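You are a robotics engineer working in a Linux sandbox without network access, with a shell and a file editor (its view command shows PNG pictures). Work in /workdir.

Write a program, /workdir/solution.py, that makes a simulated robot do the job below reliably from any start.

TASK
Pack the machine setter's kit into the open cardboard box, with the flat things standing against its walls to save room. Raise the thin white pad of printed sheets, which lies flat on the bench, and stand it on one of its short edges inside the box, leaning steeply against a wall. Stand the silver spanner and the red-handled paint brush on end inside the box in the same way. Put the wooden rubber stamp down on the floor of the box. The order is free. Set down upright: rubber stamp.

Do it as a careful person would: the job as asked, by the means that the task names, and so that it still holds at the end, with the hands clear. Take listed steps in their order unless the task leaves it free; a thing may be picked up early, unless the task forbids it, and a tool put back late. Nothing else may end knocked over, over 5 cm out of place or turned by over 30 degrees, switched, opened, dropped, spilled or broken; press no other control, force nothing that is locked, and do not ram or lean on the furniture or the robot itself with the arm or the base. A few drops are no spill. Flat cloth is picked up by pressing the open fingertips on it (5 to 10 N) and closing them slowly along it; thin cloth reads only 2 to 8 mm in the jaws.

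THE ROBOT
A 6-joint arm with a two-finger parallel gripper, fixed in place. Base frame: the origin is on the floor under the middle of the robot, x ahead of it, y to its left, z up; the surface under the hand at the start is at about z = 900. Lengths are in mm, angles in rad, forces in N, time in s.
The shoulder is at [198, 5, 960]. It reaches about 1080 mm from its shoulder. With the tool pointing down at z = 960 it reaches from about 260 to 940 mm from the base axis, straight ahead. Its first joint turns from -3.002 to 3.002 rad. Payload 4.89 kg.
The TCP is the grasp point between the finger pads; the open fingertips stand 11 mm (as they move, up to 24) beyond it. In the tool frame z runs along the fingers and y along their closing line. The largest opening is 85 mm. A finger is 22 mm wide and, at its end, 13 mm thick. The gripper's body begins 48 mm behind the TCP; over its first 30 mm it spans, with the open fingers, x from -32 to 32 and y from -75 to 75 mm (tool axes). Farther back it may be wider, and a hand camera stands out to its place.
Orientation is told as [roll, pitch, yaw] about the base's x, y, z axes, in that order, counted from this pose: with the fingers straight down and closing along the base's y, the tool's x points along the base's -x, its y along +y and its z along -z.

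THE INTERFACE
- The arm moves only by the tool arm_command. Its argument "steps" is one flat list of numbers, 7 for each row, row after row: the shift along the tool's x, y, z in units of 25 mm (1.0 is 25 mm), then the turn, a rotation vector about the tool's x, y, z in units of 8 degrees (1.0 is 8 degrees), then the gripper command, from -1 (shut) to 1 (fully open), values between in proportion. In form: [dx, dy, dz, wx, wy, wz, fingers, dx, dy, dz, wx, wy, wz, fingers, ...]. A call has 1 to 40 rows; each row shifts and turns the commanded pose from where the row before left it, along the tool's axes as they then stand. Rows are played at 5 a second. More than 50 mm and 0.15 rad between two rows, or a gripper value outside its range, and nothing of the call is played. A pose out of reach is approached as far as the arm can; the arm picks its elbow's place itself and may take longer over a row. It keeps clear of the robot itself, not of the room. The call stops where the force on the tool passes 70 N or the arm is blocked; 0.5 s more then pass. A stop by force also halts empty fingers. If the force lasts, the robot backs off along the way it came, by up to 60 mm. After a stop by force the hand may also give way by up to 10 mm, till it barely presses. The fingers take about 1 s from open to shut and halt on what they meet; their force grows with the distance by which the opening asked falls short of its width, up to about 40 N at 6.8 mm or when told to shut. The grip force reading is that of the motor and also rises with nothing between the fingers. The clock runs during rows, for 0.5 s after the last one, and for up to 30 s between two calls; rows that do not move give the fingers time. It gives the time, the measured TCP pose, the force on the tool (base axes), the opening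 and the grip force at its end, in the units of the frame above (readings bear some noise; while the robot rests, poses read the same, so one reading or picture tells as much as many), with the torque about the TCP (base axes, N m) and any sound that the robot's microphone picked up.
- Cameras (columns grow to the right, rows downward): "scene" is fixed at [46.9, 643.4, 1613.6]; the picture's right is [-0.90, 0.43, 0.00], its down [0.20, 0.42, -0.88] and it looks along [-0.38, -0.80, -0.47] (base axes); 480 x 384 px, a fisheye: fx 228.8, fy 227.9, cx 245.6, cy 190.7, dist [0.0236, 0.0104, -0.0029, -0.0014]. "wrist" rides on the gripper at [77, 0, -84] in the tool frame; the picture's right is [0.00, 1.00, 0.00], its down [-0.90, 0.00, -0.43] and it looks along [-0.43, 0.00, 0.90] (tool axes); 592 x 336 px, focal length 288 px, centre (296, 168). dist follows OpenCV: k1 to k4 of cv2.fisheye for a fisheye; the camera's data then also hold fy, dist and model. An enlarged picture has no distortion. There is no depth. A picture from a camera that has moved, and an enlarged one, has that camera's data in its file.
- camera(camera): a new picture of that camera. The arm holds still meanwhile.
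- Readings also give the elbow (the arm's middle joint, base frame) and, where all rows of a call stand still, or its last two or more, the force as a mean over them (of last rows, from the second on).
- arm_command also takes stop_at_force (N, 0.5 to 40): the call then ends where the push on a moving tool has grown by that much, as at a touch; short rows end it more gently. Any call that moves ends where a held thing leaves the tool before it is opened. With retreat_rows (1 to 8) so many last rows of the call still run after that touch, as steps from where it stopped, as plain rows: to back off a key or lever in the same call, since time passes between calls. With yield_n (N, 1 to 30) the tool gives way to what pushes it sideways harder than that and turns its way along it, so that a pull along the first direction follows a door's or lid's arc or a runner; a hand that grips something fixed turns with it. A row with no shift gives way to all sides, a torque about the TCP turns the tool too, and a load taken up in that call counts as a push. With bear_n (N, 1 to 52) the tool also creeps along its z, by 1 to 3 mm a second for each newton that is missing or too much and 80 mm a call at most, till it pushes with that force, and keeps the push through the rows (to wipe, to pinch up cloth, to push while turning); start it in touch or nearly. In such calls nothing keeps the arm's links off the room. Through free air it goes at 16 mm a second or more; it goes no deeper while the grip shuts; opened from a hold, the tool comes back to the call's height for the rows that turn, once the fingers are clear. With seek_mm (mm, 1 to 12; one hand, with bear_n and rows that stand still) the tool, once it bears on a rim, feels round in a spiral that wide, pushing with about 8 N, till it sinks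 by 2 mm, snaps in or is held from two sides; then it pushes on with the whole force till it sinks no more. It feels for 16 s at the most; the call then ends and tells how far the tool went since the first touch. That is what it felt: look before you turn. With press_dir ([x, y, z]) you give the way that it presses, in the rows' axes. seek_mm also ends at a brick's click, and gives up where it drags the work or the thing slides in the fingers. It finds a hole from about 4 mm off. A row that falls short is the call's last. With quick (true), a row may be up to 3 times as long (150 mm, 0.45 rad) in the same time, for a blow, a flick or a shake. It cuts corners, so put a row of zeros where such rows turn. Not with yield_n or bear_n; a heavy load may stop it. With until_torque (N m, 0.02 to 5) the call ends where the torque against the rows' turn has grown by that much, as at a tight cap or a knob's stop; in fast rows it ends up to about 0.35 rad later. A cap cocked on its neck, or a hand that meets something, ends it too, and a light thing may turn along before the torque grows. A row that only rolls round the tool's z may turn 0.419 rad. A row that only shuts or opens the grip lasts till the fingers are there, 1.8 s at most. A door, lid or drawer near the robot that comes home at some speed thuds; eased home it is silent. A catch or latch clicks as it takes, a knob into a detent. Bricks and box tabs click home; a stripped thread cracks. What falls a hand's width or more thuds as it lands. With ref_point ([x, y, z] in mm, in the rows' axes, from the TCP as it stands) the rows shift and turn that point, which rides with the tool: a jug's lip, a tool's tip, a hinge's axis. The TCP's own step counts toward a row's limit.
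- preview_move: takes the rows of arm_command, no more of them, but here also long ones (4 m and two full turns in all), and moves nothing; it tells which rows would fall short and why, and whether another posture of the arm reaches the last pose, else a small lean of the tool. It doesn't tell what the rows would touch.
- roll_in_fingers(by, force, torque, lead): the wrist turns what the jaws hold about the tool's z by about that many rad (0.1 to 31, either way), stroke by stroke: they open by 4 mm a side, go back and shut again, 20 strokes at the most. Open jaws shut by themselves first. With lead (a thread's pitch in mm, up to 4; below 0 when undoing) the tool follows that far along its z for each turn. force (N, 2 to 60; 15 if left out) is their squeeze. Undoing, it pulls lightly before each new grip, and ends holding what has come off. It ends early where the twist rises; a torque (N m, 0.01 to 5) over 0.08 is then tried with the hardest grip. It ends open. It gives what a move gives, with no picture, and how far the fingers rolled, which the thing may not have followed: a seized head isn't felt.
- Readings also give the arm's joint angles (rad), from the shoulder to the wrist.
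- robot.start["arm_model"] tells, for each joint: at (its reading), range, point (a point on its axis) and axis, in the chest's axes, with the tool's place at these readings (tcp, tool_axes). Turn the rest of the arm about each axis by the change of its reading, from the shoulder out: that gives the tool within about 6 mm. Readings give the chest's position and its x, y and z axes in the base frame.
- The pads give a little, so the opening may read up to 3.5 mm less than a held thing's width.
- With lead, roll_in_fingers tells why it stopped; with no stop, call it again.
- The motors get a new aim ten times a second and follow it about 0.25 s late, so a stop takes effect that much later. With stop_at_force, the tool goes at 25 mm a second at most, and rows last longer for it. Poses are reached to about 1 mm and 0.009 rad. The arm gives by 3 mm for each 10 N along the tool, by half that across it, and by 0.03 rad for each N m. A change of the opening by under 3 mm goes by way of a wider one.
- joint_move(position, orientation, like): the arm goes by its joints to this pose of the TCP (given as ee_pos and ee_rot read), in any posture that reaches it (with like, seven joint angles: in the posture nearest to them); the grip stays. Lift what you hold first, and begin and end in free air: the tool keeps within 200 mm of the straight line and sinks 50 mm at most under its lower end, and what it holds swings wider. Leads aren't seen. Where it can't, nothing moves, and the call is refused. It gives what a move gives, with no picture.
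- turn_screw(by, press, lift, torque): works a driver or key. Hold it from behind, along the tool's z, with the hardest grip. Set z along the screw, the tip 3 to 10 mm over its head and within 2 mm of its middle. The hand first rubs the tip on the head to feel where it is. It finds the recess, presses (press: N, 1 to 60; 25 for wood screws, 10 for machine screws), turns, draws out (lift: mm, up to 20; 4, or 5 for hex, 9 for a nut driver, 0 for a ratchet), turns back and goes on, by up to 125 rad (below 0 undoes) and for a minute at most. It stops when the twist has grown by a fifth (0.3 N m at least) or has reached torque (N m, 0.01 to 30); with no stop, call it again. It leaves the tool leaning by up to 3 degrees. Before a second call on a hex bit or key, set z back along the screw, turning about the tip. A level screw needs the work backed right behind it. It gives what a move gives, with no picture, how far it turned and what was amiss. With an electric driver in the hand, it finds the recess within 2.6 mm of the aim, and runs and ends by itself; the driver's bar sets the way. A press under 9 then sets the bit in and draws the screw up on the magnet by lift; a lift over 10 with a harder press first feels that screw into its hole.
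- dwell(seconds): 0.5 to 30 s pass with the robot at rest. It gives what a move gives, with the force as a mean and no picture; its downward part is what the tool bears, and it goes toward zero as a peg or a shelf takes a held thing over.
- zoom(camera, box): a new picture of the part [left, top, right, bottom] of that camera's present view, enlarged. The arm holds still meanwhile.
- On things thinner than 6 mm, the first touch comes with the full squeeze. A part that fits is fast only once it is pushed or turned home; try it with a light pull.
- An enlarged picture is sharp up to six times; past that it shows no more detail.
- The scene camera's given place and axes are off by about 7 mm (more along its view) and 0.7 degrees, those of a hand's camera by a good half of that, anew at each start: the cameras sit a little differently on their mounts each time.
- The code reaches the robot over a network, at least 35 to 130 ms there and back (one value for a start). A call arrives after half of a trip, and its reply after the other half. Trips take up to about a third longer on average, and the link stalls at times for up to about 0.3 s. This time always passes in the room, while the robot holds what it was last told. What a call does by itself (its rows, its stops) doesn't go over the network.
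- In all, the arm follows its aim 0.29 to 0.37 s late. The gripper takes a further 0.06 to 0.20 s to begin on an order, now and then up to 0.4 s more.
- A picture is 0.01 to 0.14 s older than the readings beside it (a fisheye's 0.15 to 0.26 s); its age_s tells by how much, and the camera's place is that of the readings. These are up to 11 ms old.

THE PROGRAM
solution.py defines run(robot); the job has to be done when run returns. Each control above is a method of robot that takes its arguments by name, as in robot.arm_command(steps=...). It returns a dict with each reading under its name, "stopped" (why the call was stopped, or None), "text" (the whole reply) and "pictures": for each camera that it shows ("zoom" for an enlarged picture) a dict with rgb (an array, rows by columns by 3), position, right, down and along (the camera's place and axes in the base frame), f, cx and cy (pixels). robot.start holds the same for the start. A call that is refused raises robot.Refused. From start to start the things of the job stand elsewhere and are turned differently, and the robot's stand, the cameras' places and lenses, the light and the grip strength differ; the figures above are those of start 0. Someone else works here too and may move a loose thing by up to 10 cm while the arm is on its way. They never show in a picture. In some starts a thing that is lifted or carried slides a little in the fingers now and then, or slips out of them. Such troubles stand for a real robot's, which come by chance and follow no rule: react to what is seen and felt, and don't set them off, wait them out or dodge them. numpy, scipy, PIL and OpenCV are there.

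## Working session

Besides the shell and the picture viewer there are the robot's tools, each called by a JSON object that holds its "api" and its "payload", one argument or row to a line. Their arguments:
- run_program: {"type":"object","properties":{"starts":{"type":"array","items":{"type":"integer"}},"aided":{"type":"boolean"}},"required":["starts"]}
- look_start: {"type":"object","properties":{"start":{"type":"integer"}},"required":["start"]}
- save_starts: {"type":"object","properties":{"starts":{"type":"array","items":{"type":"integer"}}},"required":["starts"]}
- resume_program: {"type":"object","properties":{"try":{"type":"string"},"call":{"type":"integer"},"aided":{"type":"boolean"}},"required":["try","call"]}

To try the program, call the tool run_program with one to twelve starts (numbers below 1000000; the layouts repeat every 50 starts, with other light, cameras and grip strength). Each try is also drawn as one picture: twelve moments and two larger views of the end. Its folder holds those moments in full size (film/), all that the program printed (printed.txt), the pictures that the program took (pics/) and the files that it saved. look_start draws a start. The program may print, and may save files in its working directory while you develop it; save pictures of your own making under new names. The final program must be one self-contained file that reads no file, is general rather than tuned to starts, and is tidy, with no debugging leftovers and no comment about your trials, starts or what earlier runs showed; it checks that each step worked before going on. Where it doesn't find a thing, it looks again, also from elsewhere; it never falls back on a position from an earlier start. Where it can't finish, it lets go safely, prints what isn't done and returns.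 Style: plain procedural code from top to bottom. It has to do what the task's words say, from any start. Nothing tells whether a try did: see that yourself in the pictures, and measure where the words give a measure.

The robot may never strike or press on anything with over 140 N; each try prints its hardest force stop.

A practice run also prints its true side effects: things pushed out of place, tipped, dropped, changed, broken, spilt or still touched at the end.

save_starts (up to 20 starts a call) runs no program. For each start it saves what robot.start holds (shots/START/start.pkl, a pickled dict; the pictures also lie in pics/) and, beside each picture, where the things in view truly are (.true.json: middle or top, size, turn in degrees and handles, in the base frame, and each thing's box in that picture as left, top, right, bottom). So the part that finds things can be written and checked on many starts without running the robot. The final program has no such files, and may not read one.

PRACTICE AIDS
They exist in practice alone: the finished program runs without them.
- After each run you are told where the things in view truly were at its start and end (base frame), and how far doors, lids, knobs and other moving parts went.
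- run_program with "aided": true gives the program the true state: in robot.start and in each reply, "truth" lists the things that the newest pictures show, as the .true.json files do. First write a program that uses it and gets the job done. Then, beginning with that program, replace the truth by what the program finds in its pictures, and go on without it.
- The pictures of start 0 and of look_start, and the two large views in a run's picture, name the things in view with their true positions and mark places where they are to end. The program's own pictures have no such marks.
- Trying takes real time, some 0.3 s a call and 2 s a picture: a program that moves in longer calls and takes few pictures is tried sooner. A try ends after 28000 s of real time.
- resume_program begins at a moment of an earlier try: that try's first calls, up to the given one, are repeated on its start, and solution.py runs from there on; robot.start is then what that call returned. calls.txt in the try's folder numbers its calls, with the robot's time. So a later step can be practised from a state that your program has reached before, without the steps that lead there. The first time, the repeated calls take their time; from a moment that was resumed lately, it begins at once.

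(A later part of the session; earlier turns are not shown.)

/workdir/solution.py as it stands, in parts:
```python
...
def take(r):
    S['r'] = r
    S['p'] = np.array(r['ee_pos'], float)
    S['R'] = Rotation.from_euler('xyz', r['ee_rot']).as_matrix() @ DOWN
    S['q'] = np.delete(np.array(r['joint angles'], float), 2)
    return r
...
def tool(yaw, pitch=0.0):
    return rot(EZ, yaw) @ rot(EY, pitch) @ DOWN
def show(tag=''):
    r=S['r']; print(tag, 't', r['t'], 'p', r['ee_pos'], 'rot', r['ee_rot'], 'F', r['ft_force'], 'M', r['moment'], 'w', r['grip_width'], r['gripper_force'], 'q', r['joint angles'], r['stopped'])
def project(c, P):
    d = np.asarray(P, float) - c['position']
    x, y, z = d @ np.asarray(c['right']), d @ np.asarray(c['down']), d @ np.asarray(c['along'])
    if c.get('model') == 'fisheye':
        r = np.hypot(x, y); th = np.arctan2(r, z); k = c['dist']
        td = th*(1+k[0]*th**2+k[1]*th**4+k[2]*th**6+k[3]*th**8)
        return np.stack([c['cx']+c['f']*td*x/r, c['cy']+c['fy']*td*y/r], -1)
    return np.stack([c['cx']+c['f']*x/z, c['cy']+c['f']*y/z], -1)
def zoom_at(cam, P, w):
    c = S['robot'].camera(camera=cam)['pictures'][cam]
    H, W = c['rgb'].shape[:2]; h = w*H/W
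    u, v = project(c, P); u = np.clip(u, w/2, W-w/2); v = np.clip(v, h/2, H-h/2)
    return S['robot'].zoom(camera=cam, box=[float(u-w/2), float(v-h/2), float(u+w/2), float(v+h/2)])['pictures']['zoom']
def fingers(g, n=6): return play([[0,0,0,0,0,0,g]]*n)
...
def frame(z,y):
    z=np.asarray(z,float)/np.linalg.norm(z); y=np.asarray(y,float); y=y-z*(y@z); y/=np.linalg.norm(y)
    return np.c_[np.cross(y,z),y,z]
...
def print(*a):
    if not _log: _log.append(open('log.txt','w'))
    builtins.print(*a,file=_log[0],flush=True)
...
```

View /workdir/dev/v.png

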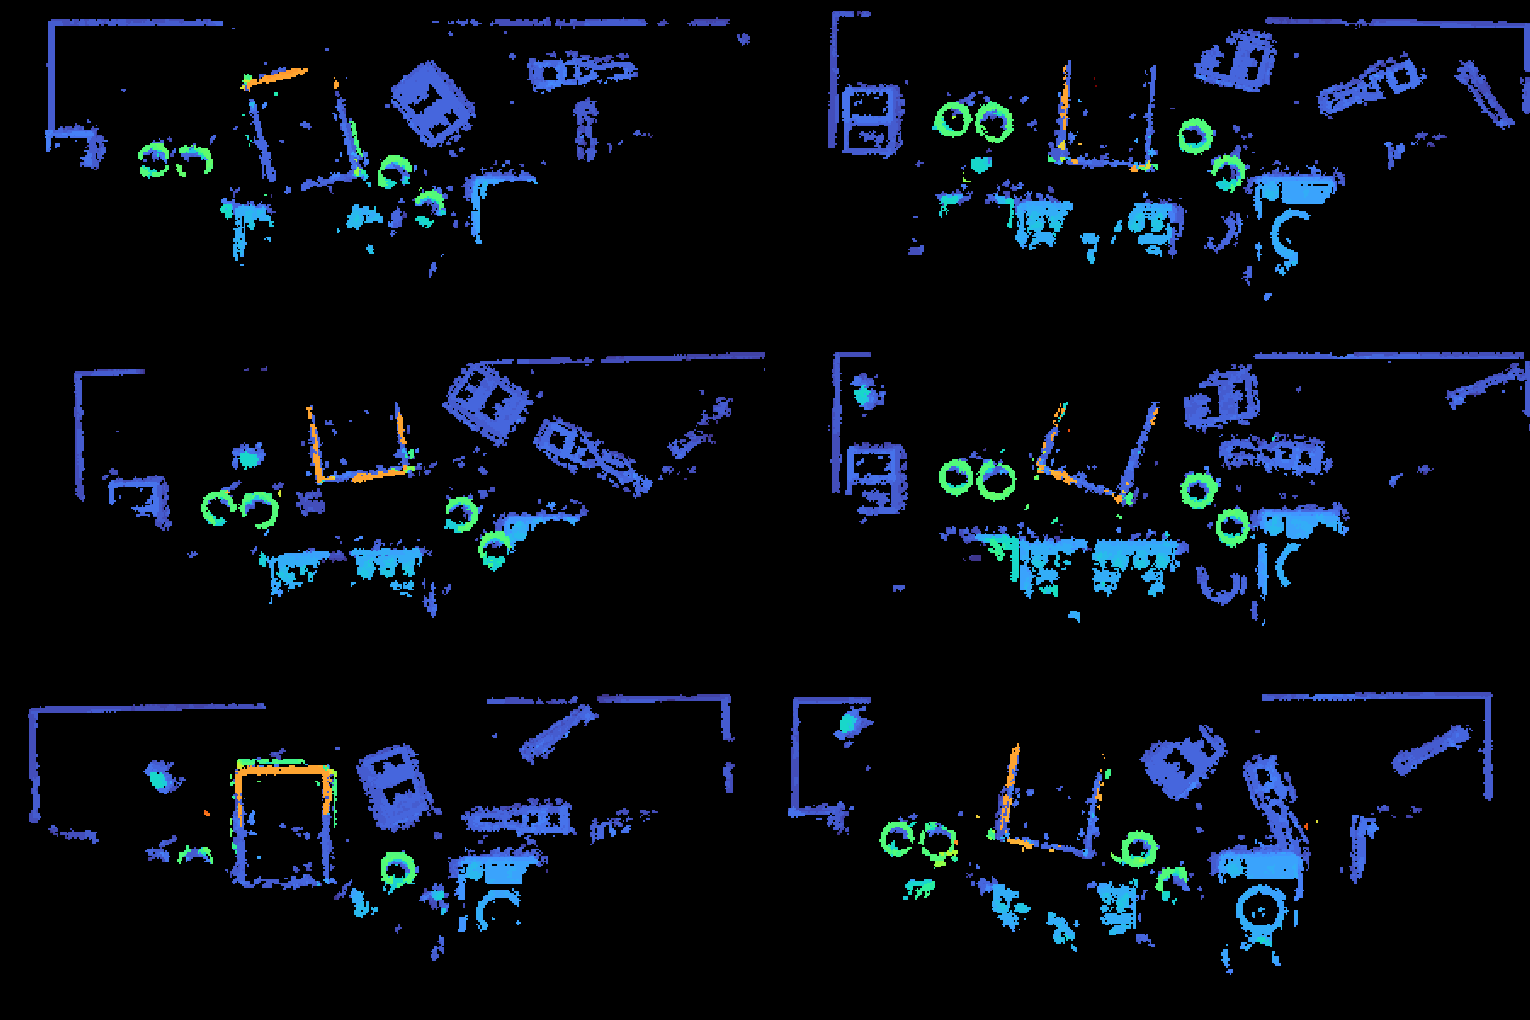

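```bash
mkdir -p /workdir/src; cd /workdir/src; cat > a_head.py <<'E'
"""Pack the machine setter's kit into the open cardboard box.

The hand camera surveys the bench, calibrates itself and maps what stands about. The stamp is set on
the floor of the box. Spanner and brush are gripped at a slant, turned on end and leant on a wall.
The pad is too wide for the jaws, so it is slid over the bench's edge, pinched there and leant too.

Lengths are in mm and angles in rad. A pose is a 4 x 4 matrix in the base frame. A thing's frame has
its origin in its middle and x along its length; z points up while it rests as it does on the bench.
"""
from itertools import product
from types import SimpleNamespace

import cv2
import numpy as np
from scipy import fft, ndimage
from scipy.optimize import least_squares, minimize
from scipy.spatial import cKDTree
from scipy.spatial.transform import Rotation

EX, EY, EZ = np.eye(3)
DEG = np.pi / 180

# The robot.
TOOL_DOWN = np.diag([-1.0, 1.0, -1.0])
ARM_BASE = np.array([60.0, 0.0, 960.0])
UPPER_ARM, FOREARM, SIDE_STEP, WRIST_LINK, HAND_LENGTH = 425.0, 392.0, 134.0, 100.0, 242.0
JOINT_LOW = np.array([-2.6, -0.6, 0.3, -1.05, 0.35, -3.0])
JOINT_HIGH = np.array([2.6, 1.85, 2.76, 4.65, 2.79, 3.0])
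CAMERA_MOUNT = np.array([[0, -0.9027, -0.4303, 77], [1, 0, 0, 0], [0, -0.4303, 0.9027, -85], [0, 0, 0, 1]])
SHUT, OPEN = 0.0, 85.0

# The bench, the box and the kit.
BENCH_Z, FLOOR_Z, RIM_Z = 900.0, 906.0, 1100.0
BOX_HALF = np.array([130.5, 100.5])
BOX_SKIRT = 28.0
BACK_DEPTH = 440.0
SIZE = {"stamp": (62, 32, 78), "spanner": (174, 30, 9), "brush": (220, 51, 17), "pad": (148, 105, 6)}
KNOB_Z, KNOB_RADIUS = 22.0, 17.0

job = SimpleNamespace()


class Setback(Exception):
    """A step did not work; the thing in hand has to be looked for and tackled afresh."""


# ---------------------------------------------------------------- geometry

def unit(v):
    return v / np.linalg.norm(v, axis=-1, keepdims=True)


def heading(angle):
    return np.array([np.cos(angle), np.sin(angle), 0.0])


def wrap(angle):
    return (angle + np.pi) % (2 * np.pi) - np.pi


def turn(axis, angle):
    """Rotation matrices about a unit axis, for one angle or many."""
    k = np.cross(np.eye(3), axis)
    angle = np.asarray(angle, float)[..., None, None]
    return np.eye(3) + np.sin(angle) * k + (1 - np.cos(angle)) * (k @ k)


def pose(place, axes=np.eye(3)):
    place = np.asarray(place, float)
    T = np.zeros(np.broadcast_shapes(place.shape[:-1], axes.shape[:-2]) + (4, 4))
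    T[..., :3, :3], T[..., :3, 3], T[..., 3, 3] = axes, place, 1
    return T


def flat_pose(x, y, z, yaw):
    return pose([x, y, z], turn(EZ, yaw))


def yaw_of(T):
    return np.arctan2(T[1, 0], T[0, 0])


def shifted(T, by):
    return pose(by) @ T


def placed(T, points):
    """Points given in the frame T, told in the base frame."""
    return np.asarray(points, float) @ np.swapaxes(T[..., :3, :3], -1, -2) + T[..., None, :3, 3]


def within(T, points):
    """Points given in the base frame, told in the frame T."""
    return (np.asarray(points, float) - T[:3, 3]) @ T[:3, :3]


def tool_axes(z, y):
    z = unit(z)
    y = unit(y - z * (y @ z))
    return np.column_stack([np.cross(y, z), y, z])


def tool_at(point, local, axes):
    """The pose with these axes that puts its point `local` on `point`."""
    return pose(point - axes @ np.asarray(local, float), axes)


def line(stations, step=15.0, swing=0.08):
    """Poses along straight legs through the stations, the first one included."""
    poses = [stations[0][None]]
    for a, b in zip(stations, stations[1:]):
        shift = b[:3, 3] - a[:3, 3]
        spin = Rotation.from_matrix(a[:3, :3].T @ b[:3, :3]).as_rotvec()
        count = int(max(np.linalg.norm(shift) / step, np.linalg.norm(spin) / swing)) + 1
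        t = np.linspace(0, 1, count + 1)[1:, None]
        poses.append(pose(a[:3, 3] + t * shift, a[:3, :3] @ Rotation.from_rotvec(t * spin).as_matrix()))
    return np.concatenate(poses)


# ---------------------------------------------------------------- the arm and its room

def arm_frames(Q):
    """For rows of joint angles: the tool's poses, and the arm's corner points from shoulder to wrist."""
    base = turn(EZ, Q[:, 0])
    upper = base @ turn(EY, Q[:, 1])
    fore = base @ turn(EY, Q[:, 1] + Q[:, 2])
    wrist = base @ turn(EY, Q[:, 1] + Q[:, 2] - Q[:, 3])
    side = base[..., 1]
    shoulder = ARM_BASE + SIDE_STEP * side
    elbow = ARM_BASE + UPPER_ARM * upper[..., 2]
    cuff = elbow + FOREARM * fore[..., 2]
    centre = cuff + SIDE_STEP * side + WRIST_LINK * wrist[..., 0]
    axes = wrist @ turn(EX, np.pi / 2 - Q[:, 4]) @ TOOL_DOWN @ turn(EZ, Q[:, 5])
    corners = [shoulder, elbow + SIDE_STEP * side, elbow, cuff, cuff + SIDE_STEP * side, centre]
    return pose(centre + HAND_LENGTH * axes[..., 2], axes), np.stack(corners, 1)


def joints_for(poses):
    """Joint angles for rows of tool poses, elbow up; None if one of them is out of reach."""
    centre = poses[:, :3, 3] - HAND_LENGTH * poses[:, :3, 2] - ARM_BASE
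    radius = np.hypot(centre[:, 0], centre[:, 1])
    if radius.min() < SIDE_STEP + 90:
        return None
    q1 = np.arctan2(centre[:, 1], centre[:, 0]) - np.arcsin(SIDE_STEP / radius)
    axes = turn(EZ, -q1) @ poses[:, :3, :3]
    q5 = np.arccos(np.clip(axes[:, 1, 2], -1, 1))
    pitch = np.arctan2(-axes[:, 0, 2], -axes[:, 2, 2])
    out = np.sqrt(radius ** 2 - SIDE_STEP ** 2) - WRIST_LINK * np.cos(pitch)
    up = centre[:, 2] + WRIST_LINK * np.sin(pitch)
    bend = (out ** 2 + up ** 2 - UPPER_ARM ** 2 - FOREARM ** 2) / (2 * UPPER_ARM * FOREARM)
    if np.abs(bend).max() > 1:
        return None
    q3 = np.arccos(bend)
    q2 = np.arctan2(out, up) - np.arctan2(FOREARM * np.sin(q3), UPPER_ARM + FOREARM * bend)
    roll = TOOL_DOWN @ turn(EX, q5 - np.pi / 2) @ turn(EY, -pitch) @ axes
    q6 = np.unwrap(np.arctan2(roll[:, 1, 0], roll[:, 0, 0]))
    Q = np.column_stack([q1, q2, q3, q2 + q3 - pitch, q5, q6])
    return Q if np.all((Q > JOINT_LOW) & (Q < JOINT_HIGH)) else None


def tip_z(gap):
    """How far the fingertips stand beyond the TCP at this opening."""
    return np.sqrt(57.5 ** 2 - (gap / 2 - 5.5) ** 2) - 33.3


def finger_balls(gap):
    return np.array([(x, side * (gap / 2 + 6.5), tip_z(gap) - back, 7)
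                     for x, side, back in product((-4.5, 4.5), (-1, 1), (7, 19, 32))])


def hand_balls(gap):
    """Balls (x, y, z, radius) in the tool frame that fill the hand behind its fingers."""
    balls = [(0, 0, -110, 42), (0, 0, -140, 42), (0, 0, -180, 44), (0, 0, -220, 48), (0, 0, -255, 50),
             (82, 0, -97, 22), (55, 0, -115, 12)]
    for side in (-1, 1):
        balls += [(0, side * 63, z, 13) for z in (-44, -58, -72, -86)]
        balls += [(0, side * (gap / 2 + 20), tip_z(gap) - 50, 12), (0, side * 20, -80, 32),
                  (0, side * (gap / 2 + 5), tip_z(gap) - 54, 19)]
    return np.array(balls, float)


def half_width(name, x):
    """Half the width of the spanner or the brush at x along its length."""
    if name == "spanner":
        return np.interp(x, [-87, -84, -80, -76.5, -72, -66, 40, 59, 65, 73, 80, 87],
                         [0, 7, 10, 10.5, 9.5, 6.3, 6.3, 8, 12.5, 14.5, 13, 7])
    return np.interp(x, [-110, -105, -96, -82, -62, -38, -27, -10, 11, 48, 110],
                     [0, 7.5, 12, 14.3, 12.3, 9, 10.5, 18.5, 24, 24.5, 25.5])


def thing_balls(name):
    """Balls (x, y, z, radius) in a thing's own frame that fill it."""
    length, width, height = SIZE[name]
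    if name == "stamp":
        base = [(x, y, -29, 10) for x in (-23, -8, 8, 23) for y in (-8, 8)]
        return np.array(base + [(0, 0, -8, 10), (0, 0, 6, 11), (0, 0, KNOB_Z, KNOB_RADIUS)], float)
    radius = height / 2
    balls = []
    for x in np.linspace(radius - length / 2, length / 2 - radius, 13):
        half = max((width / 2 if name == "pad" else half_width(name, x)) - radius, 0)
        balls += [(x, y, 0, radius) for y in np.linspace(-half, half, int(half / 8) + 2)]
    return np.array(balls)


def moved_balls(T, balls):
    return np.column_stack([placed(T, balls[:, :3]), balls[:, 3]])


def outside(*overshoots):
    """Signed distance from a block, given how far a point lies beyond each of its faces."""
    overshoots = np.array(np.broadcast_arrays(*overshoots))
    return np.linalg.norm(np.maximum(overshoots, 0), axis=0) + np.minimum(overshoots.max(0), 0)


def from_bench(points):
    """Distance from the bench and from the handles on its front."""
    depth, z = within(job.bench, points)[..., 0], points[..., 2]
    return np.minimum(outside(-depth, z - BENCH_Z), outside(-depth - 30, z - BENCH_Z + 45))


def from_box(points):
    """Distance from the box's walls with their turned-down flaps."""
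    beyond = np.abs(within(job.box, points)[..., :2]) - BOX_HALF
    past = np.max(beyond, -1)
    return outside(-past, outside(*np.moveaxis(beyond - BOX_SKIRT, -1, 0)), points[..., 2] - RIM_Z)


def from_others(points, but):
    """Distance from the mapped clutter, the unmapped back of the bench and the kit but one thing."""
    depth, along = np.moveaxis(within(job.bench, points)[..., :2], -1, 0)
    distance = BACK_DEPTH - depth
    for name, T in job.things.items():
        there = within(job.bench, T[:3, 3])
        nook = np.minimum(there[0] + 130 - depth, 220 - np.abs(along - there[1]))
        distance = np.maximum(distance, np.minimum(nook, 1250 - points[..., 2]))
    distance = np.minimum(distance, job.clutter.query(points, distance_upper_bound=110)[0])
    for name, T in job.things.items():
        if name != but:
            balls = moved_balls(T, thing_balls(name))
            gaps, nearest = cKDTree(balls[:, :3]).query(points)
            distance = np.minimum(distance, gaps - balls[nearest, 3])
    return distance


def room_at(Q, gap, name=None, grip=None, touching=False):
    """Least free space about the arm for each row of joint angles.

    name is the thing being worked on and grip its pose in the tool, if it moves with the hand.
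    With touching, the fingers and that thing are meant to come close to the bench and the box.
    """
    poses, corners = arm_frames(Q)
    spots = np.linspace(0, 1, 7)[:, None]
    links = [corners[:, i, None] * (1 - spots) + corners[:, i + 1, None] * spots for i in range(5)]
    hand, tips = hand_balls(gap), finger_balls(gap)
    if grip is not None:
        tips = np.vstack([tips, moved_balls(grip, thing_balls(name))])
    balls = np.vstack([tips, hand])
    points = np.concatenate([placed(poses, balls[:, :3])] + links, 1)
    radii = np.concatenate([balls[:, 3], np.repeat([62, 62, 50, 55, 48], len(spots))])
    fixed = np.minimum(from_bench(points), from_box(points))
    if touching:
        fixed[:, :len(tips)] = np.inf
    room = np.minimum(fixed, from_others(points, name)) - radii
    front = balls[:, 2] > -150
    own_arm = np.concatenate([links[0], links[2]], 1)
    apart = np.linalg.norm(points[:, :len(balls)][:, front, None] - own_arm[:, None], axis=-1).min(-1)
    return np.minimum(room.min(1), (apart - balls[front, 3] - 55).min(1))


def room_along(stations, gap, name=None, grip=None, touching=False):
    """Least free space on straight legs through the stations; minus infinity if out of reach."""
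    Q = joints_for(line(stations))
    return -np.inf if Q is None else room_at(Q, gap, name, grip, touching).min()


def best_plan(plans, least=3.0, enough=22.0):
    """Of (cost, legs, plan) the plan with the best balance of cost and room, or None.

    legs holds the arguments of room_along for each stretch that has to be free.
    """
    best, best_worth = None, -np.inf
    for cost, legs, plan in sorted(plans, key=lambda entry: entry[0]):
        if enough - cost <= best_worth:
            break
        room = enough
        for leg in legs:
            room = min(room, room_along(*leg))
            if room < least or room - cost <= best_worth:
                break
        else:
            best, best_worth = plan, room - cost
    return best


# ---------------------------------------------------------------- moving

def note(reply):
    axes = Rotation.from_euler("xyz", reply["ee_rot"]).as_matrix() @ TOOL_DOWN
    job.tool = pose(reply["ee_pos"], axes)
    job.joints = np.delete(np.array(reply["joint angles"], float), 2)
    job.width = reply["grip_width"]
    job.reply = reply


def play(poses, gaps=None, **options):
    """Send one row for each pose; returns why the arm stopped early, or None."""
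    gaps = [job.gap] * len(poses) if gaps is None else gaps
    for first in range(0, len(poses), 40):
        steps = []
        for T, job.gap in zip(poses[first:first + 40], gaps[first:first + 40]):
            change = np.linalg.inv(job.aim) @ T
            spin = Rotation.from_matrix(change[:3, :3]).as_rotvec()
            steps += [*(change[:3, 3] / 25), *(spin / (8 * DEG)), np.clip(2 * job.gap / OPEN - 1, -1, 1)]
            job.aim = T
        note(job.robot.arm_command(steps=[float(value) for value in steps], **options))
        if job.reply["stopped"] or "bear_n" in options:
            job.aim = job.tool
        if job.reply["stopped"]:
            return job.reply["stopped"]
    return None


def play_through(poses, **options):
    stopped = play(poses, **options)
    if job.held and not holding():
        raise Setback(f"the {job.held} slipped out of the fingers")
    if stopped:
        raise Setback(f"the arm was stopped: {stopped}")


def holding():
    return job.width > 0.5 * job.held_width


def go(*stations, step=25.0, **options):
    """Move straight through the stations, by `step` mm a row."""
    play_through(line([job.aim, *stations], step, min(0.12, step / 200))[1:], **options)


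def set_gap(gap, pace=17.0):
    """Open or shut the fingers by `pace` mm a row."""
    gaps = np.linspace(job.width, gap, int(abs(gap - job.width) / pace) + 2)[1:].tolist() + [gap] * 3
    play([job.aim] * len(gaps), gaps)


def feel_down(limit, force=2.5):
    """Creep down by up to `limit` mm; tells whether something was touched."""
    return play(line([job.aim, shifted(job.aim, -limit * EZ)], 1.0)[1:], stop_at_force=force) is not None


def joint_path(corners):
    """Joint angles along straight legs in joint space, close enough together to be rows."""
    path = [corners[0][None]]
    for a, b in zip(corners, corners[1:]):
        probe = arm_frames(np.linspace(a, b, 9))[0]
        shift = np.linalg.norm(np.diff(probe[:, :3, 3], axis=0), axis=1).max()
        spin = Rotation.from_matrix(np.swapaxes(probe[:-1, :3, :3], 1, 2) @ probe[1:, :3, :3]).magnitude().max()
        path.append(np.linspace(a, b, int(8 * max(shift / 32, spin / 0.12)) + 2)[1:])
    return np.concatenate(path)


def route_to(goal):
    """A free path in joint space to a tool pose, direct or by way of other postures; None if there is none."""
    start, end = job.joints, joints_for(goal[None])[0]
    load = (job.width, job.held, job.grip if job.held else None)
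    margin = min(25.0, room_at(np.array([start, end]), *load).min() - 3)
    dice = np.random.default_rng(0)
    routes = [[start, end]]
    for spread in np.linspace(0.1, 0.7, 400):
        shares = np.sort(dice.uniform(0, 1, (dice.integers(1, 3), 1)), 0)
        shares = np.clip(shares + dice.normal(0, spread / 2, (len(shares), 6)), 0, 1)
        ways = start + shares * (end - start) + dice.normal(0, spread, shares.shape) * [0.3, 0.6, 0.6, 0.8, 0.5, 0.3]
        routes.append([start, *np.clip(ways, JOINT_LOW, JOINT_HIGH), end])
    routes.sort(key=lambda route: np.linalg.norm(np.diff(route, axis=0), axis=1).sum())
    for route in routes:
        path = joint_path(route)
        if job.held:
            depth = within(job.bench, (arm_frames(path)[0] @ job.grip)[:, :3, 3])[:, 0]
            if depth.min() < min(depth[0], depth[-1], 70) - 10:
                continue
        if room_at(path[::4], *load).min() >= margin and room_at(path, *load).min() >= margin:
            return path
    return None


def travel(goal):
    """Go to a tool pose through free air, rising first if there is no way from here."""
    for _ in range(3):
        path = route_to(goal)
        if path is not None:
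            play_through(np.concatenate([line([job.aim, *arm_frames(path[1:])[0]], 45, 0.14)[1:], [goal]]))
            return
        higher = shifted(job.aim, 60 * EZ)
        if joints_for(higher[None]) is None:
            break
        go(higher)
    raise Setback("there is no free way for the arm")


def settle(goal):
    """Take out what the tool still lacks of a pose that it was sent to."""
    go(shifted(job.aim, np.clip(goal[:3, 3] - job.tool[:3, 3], -5, 5)))
E
cat > b_pics.py <<'E'


# ---------------------------------------------------------------- pictures

def view_of(picture):
    """A picture of the hand camera with its pose as given and as calibrated."""
    given = pose(picture["position"], np.column_stack([picture["right"], picture["down"], picture["along"]]))
    lens = np.array([[picture["f"], 0, picture["cx"] - 0.5], [0, picture["f"], picture["cy"] - 0.5], [0, 0, 1]])
    view = SimpleNamespace(rgb=np.asarray(picture["rgb"], np.uint8), lens=lens, given=given, tool=job.tool,
                           pose=given @ job.camera_fix)
    view.free = hand_free(view, job.width)
    return view


def snap():
    return view_of(job.robot.camera(camera="wrist")["pictures"]["wrist"])


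def pixels(view, points):
    seen = within(view.pose, points) @ view.lens.T
    return seen[..., :2] / np.maximum(seen[..., 2:], 1e-3)


def rays(view, spots, camera=None):
    spots = np.concatenate([spots, np.ones_like(spots[..., :1])], -1)
    return unit(spots @ np.linalg.inv(view.lens).T @ (view.pose if camera is None else camera)[:3, :3].T)


def at_height(view, spots, z):
    way = rays(view, np.asarray(spots, float))
    return view.pose[:3, 3] + way * ((z - view.pose[2, 3]) / way[..., 2])[..., None]


def plane_map(view, plane):
    """The homography from (x, y) in the frame `plane` to pixels."""
    return view.lens @ (np.linalg.inv(view.pose) @ plane)[:3, [0, 1, 3]]


def sample(image, spots):
    """Values of an image at spots (x, y) given as rows or as a grid; zero outside it."""
    grid = np.asarray(spots, np.float32)
    values = cv2.remap(image, grid.reshape(-1, grid.shape[-2], 2), None, cv2.INTER_LINEAR)
    return values.reshape(grid.shape[:-1] + image.shape[2:])


def blot(mask, view, points, value):
    """Fill the outline that a convex body has in the view."""
    hull = cv2.convexHull(np.clip(pixels(view, points), -4000, 4000).astype(np.float32))
    cv2.fillConvexPoly(mask, np.round(hull * 8).astype(np.int32), value, cv2.LINE_8, 3)


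def block(xs, ys, zs):
    return np.array(list(product(xs, ys, zs)), float)


def hand_free(view, gap):
    """Mask of the pixels that the hand does not hide."""
    free = np.ones(view.rgb.shape[:2], np.uint8)
    half, tip = gap / 2, tip_z(gap)
    slack = 2.0 if job.calibrated else 7.0
    parts = [((-11, 11), (half, half + 13), (tip - 42, tip)), ((-19, 19), (half - 2, half + 32), (tip - 66, tip - 41)),
             ((-11, 11), (52, 76), (-60, -32))]
    for side, (xs, ys, zs) in product((-1, 1), parts):
        corners = block(*(np.add(span, (-slack, slack)) for span in (xs, ys, zs))) * [1, side, 1]
        blot(free, view, placed(view.tool, corners), 0)
    return free


def blur(image, sigma):
    return cv2.GaussianBlur(image, (0, 0), sigma)


def log_colour(view):
    return np.log(view.rgb.astype(np.float32) + 20)


def camera_pose(place, target, top, drop=0.0):
    """The tool pose for a camera at `place` with its picture's top toward `top`, and the target
    seen `drop` rad above the picture's middle."""
    along = unit(target - place)
    right = unit(np.cross(along, top))
    axes = np.column_stack([right, np.cross(along, right), along]) @ turn(EX, -drop)
    return pose(place, axes) @ np.linalg.inv(CAMERA_MOUNT)


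# ---------------------------------------------------------------- the survey

def sweep_to(spot, tilt):
    """Swing the camera high over a spot, looking `tilt` rad outward, and take a picture."""
    out = unit((spot - ARM_BASE) * [1, 1, 0])
    for z in np.arange(1430, 1300, -10):
        place = np.array([spot[0], spot[1], z])
        goal = camera_pose(place, place + out * np.tan(tilt) - EZ, turn(EZ, 12 * DEG) @ out)
        if joints_for(goal[None]) is not None:
            path = joint_path([job.joints, joints_for(goal[None])[0]])
            play_through(np.concatenate([line([job.aim, *arm_frames(path[1:])[0]], 45, 0.14)[1:], [goal]]))
            return snap()
    return None


def edge_points(view):
    """Where the pale bench top meets the blue floor, on the plane of the top."""
    colour = blur(view.rgb.astype(np.float32), 0.8)
    blue = (colour[..., 2] - colour[..., 0]) / (colour[..., 2] + colour[..., 0] + 10)
    floor = cv2.morphologyEx((blue > 0.27).astype(np.uint8), cv2.MORPH_OPEN, np.ones((5, 5)))
    shade = colour[..., 0]
    bright, dark = cv2.dilate(shade, np.ones((7, 7))), cv2.erode(shade, np.ones((7, 7)))
    pale = cv2.morphologyEx(((np.abs(blue) < 0.15) & (shade > 80)).astype(np.uint8), cv2.MORPH_OPEN, np.ones((7, 7)))
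    near = (cv2.dilate(floor, np.ones((7, 7))) & cv2.dilate(pale, np.ones((7, 7))) & view.free) > 0
    level = np.where(near, shade - (bright + dark) / 2, np.nan)
    spots = []
    for step, a, b in (((1, 0), level[:, :-1], level[:, 1:]), ((0, 1), level[:-1], level[1:])):
        v, u = np.nonzero(a * b < 0)
        spots.append(np.column_stack([u, v]) + np.outer(a[v, u] / (a[v, u] - b[v, u]), step))
    return at_height(view, np.vstack(spots), BENCH_Z)


def find_bench(views):
    """Set the bench's frame: origin on its front edge, x into the bench, y along the edge."""
    points = np.vstack([edge_points(view) for view in views])[:, :2]
    most, bins = 0, np.arange(200, 650, 3)
    for angle in np.arange(-65, 65, 0.5) * DEG:
        counts = np.convolve(np.histogram(points @ heading(angle)[:2], bins)[0], [1, 2, 1], "same")
        if counts.max() > most:
            most, edge = counts.max(), (angle, bins[counts.argmax()] + 1.5)
    if most < 150:
        return False
    for width in (6, 3, 2):
        on_edge = points[np.abs(points @ heading(edge[0])[:2] - edge[1]) < width]
        edge = least_squares(lambda e: on_edge @ heading(e[0])[:2] - e[1], edge, loss="soft_l1").x
    job.bench = pose(heading(edge[0]) * edge[1] + BENCH_Z * EZ, turn(EZ, edge[0]))
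    job.bench_ends = np.percentile(on_edge @ job.bench[:2, 1], [0.5, 99.5])
    return True


def ray_miss(a, b, spots_a, spots_b, fix):
    """For matched spots of two views: by how many pixels their rays miss, and at what height."""
    camera_a, camera_b = a.given @ fix, b.given @ fix
    way_a, way_b = rays(a, spots_a, camera_a), rays(b, spots_b, camera_b)
    base, normal = camera_b[:3, 3] - camera_a[:3, 3], np.cross(way_a, way_b)
    sine = np.linalg.norm(normal, axis=1)
    far_a, far_b = ((np.cross(base, way) * normal).sum(1) / sine ** 2 for way in (way_b, way_a))
    return normal @ base / sine / np.hypot(far_a, far_b) * a.lens[0, 0], camera_a[2, 3] + far_a * way_a[:, 2]


def calibrate(views):
    """Find how the camera really sits on the hand, from features that several views share."""
    sift = cv2.SIFT_create(1200, contrastThreshold=0.02, enable_precise_upscale=True)
    marks = [sift.detectAndCompute(cv2.cvtColor(view.rgb, cv2.COLOR_RGB2GRAY), view.free) for view in views]
    pairs = []
    for i, j in zip(*np.triu_indices(len(views), 1)):
        apart = np.linalg.norm(views[i].given[:3, 3] - views[j].given[:3, 3])
        if not 60 < apart < 600 or min(len(marks[i][0]), len(marks[j][0])) < 10:
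            continue
        found = [m for m, n in cv2.BFMatcher().knnMatch(marks[i][1], marks[j][1], k=2) if m.distance < 0.8 * n.distance]
        if len(found) >= 5:
            spots_a = np.array([marks[i][0][m.queryIdx].pt for m in found])
            spots_b = np.array([marks[j][0][m.trainIdx].pt for m in found])
            miss, z = ray_miss(views[i], views[j], spots_a, spots_b, np.eye(4))
            sound = (np.abs(miss) < 8) & (z > 700) & (z < 1200)
            pairs.append((views[i], views[j], spots_a[sound], spots_b[sound]))

    def fix_of(x):
        return pose(x[:3], Rotation.from_rotvec(x[3:] * 0.002).as_matrix())

    def misses(x):
        return np.concatenate([ray_miss(*pair, fix_of(x))[0] for pair in pairs] + [0.08 * x])

    x = np.zeros(6)
    for scale in (2.0, 0.7, 0.3):
        x = least_squares(misses, x, loss="cauchy", f_scale=scale).x
    job.camera_fix, job.calibrated = fix_of(x), True
    for view in views:
        view.pose = view.given @ job.camera_fix


def surface_points(views):
    """Points on the edges of whatever stands on the bench, by sweeping a plane through the views."""
    heights = np.arange(BENCH_Z - 16, BENCH_Z + 180, 8)
    details = []
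    for view in views:
        grey = log_colour(view).mean(2)
        detail = blur(grey, 0.9) - blur(grey, 2.5)
        details.append(detail / np.sqrt(cv2.blur(detail ** 2, (7, 7)) + 1e-5) * view.free)
    clouds = []
    for view, detail in zip(views, details):
        others = np.argsort([np.linalg.norm(other.pose[:3, 3] - view.pose[:3, 3]) for other in views])[1:5]
        v, u = np.nonzero(detail ** 2 > 0.7)
        v, u = v[(u + v) % 2 == 0], u[(u + v) % 2 == 0]
        scores = np.zeros((len(heights), len(others), len(u)), np.float32)
        for (k, z), (n, other) in product(enumerate(heights), enumerate(others)):
            warp = plane_map(views[other], pose(z * EZ)) @ np.linalg.inv(plane_map(view, pose(z * EZ)))
            seen = cv2.warpPerspective(details[other], warp, detail.shape[::-1], flags=cv2.WARP_INVERSE_MAP | 1)
            unlike = cv2.subtract(seen, detail)
            scores[k, n] = 1 - cv2.blur(cv2.multiply(unlike, unlike), (7, 7))[v, u]
        scores = np.sort(scores, 1)[:, -2:].mean(1)
        level, best = scores.argmax(0), scores.max(0)
        rival = np.where(np.abs(np.arange(len(heights))[:, None] - level) > 2, scores, -1).max(0)
        sure = (best > 0.62) & (best - rival > 0.2) & (level > 0)
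        clouds.append(at_height(view, np.column_stack([u, v])[sure], heights[level[sure]]))
    points = np.vstack(clouds)
    votes = sum((cKDTree(cloud).query(points, distance_upper_bound=7)[0] < 7).astype(int) for cloud in clouds)
    return points[votes >= 2]


def survey_views(shift=0.0):
    """Pictures from a zigzag above the bench, from its left end to its right."""
    views = []
    for count, along in enumerate(np.arange(680, -640, -90) + shift):
        spot = placed(job.bench, [[240 if count % 2 else 140, along, 0]])[0] - ARM_BASE
        spot *= min(1, (790 if count % 2 else 700) / np.hypot(*spot[:2]))
        views.append(sweep_to(spot + ARM_BASE, (10 if count % 2 else 2) * DEG))
    return [view for view in views if view]


def begin(robot):
    job.__dict__.update(robot=robot, camera_fix=np.eye(4), calibrated=False, held=None, things={}, gap=OPEN)
    note(robot.start)
    job.aim = job.tool
E
cat > x_survey.py <<'E'

import pickle
def run(robot):
    begin(robot)
    views=[view_of(robot.start['pictures']['wrist'])]; views[0].truth=robot.start.get('truth')
    global snap
    def snap():
        r=job.robot.camera(camera="wrist"); v=view_of(r["pictures"]["wrist"]); v.truth=r.get('truth'); v.width=job.width; return v
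    job.gap=SHUT
    views.append(sweep_to(np.array([620,0,0.]),-6*DEG))
    ok=find_bench(views[1:])
    views+=survey_views()
    print(ok,np.degrees(yaw_of(job.bench)).round(1),np.linalg.norm(job.bench[:2,3]).round(1),len(views))
    pickle.dump(views,open('sv.pkl','wb'))
E
cat a_head.py b_pics.py > lib.py; cat lib.py x_survey.py > ../solution.py
cat > t.py <<'E'
from lib import *
import pickle
np.set_printoptions(precision=2, suppress=True, linewidth=200)
class R: pass
for s in (0,1,9,24):
    r=R(); r.start=pickle.load(open(f'../shots/{s}/start.pkl','rb')); begin(r)
    print((arm_frames(job.joints[None])[0][0]-job.tool)[:3].ravel(), joints_for(job.tool[None])-job.joints)
    spot=np.array([620,0,0.]); out=unit((spot - ARM_BASE) * [1, 1, 0]); place=np.array([620,0,1430.])
    g=camera_pose(place, place + out * np.tan(-6*DEG) - EZ, turn(EZ, 12 * DEG) @ out); q=joints_for(g[None]); print(q)
    P=arm_frames(joint_path([job.joints,q[0]]))[0]; print(P[:,2,3].min())
E
python3 t.py
```

```text
[ 0.    0.   -0.   -0.21 -0.   -0.    0.   -0.1   0.    0.    0.   -0.33] [[ 0. -0. -0.  0. -0.  0.]]
[[-0.38 -0.1   1.3   1.48  1.37  2.59]]
1317.8697004324285
[ 0.    0.    0.    0.07 -0.   -0.   -0.   -0.1  -0.   -0.    0.   -0.12] [[ 0.  0. -0. -0. -0.  0.]]
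[[-0.38 -0.1   1.3   1.48  1.37  2.59]]
1324.1052560530966
[ 0.   -0.    0.    0.09 -0.   -0.   -0.   -0.12 -0.   -0.    0.   -0.2 ] [[ 0.  0. -0. -0. -0.  0.]]
[[-0.38 -0.1   1.3   1.48  1.37  2.59]]
1324.1052560530966
[ 0.    0.    0.   -0.12 -0.   -0.   -0.   -0.35 -0.   -0.    0.    0.76] [[ 0.  0.  0. -0. -0.  0.]]
[[-0.38 -0.1   1.3   1.48  1.37  2.59]]
1291.5615147533254
```

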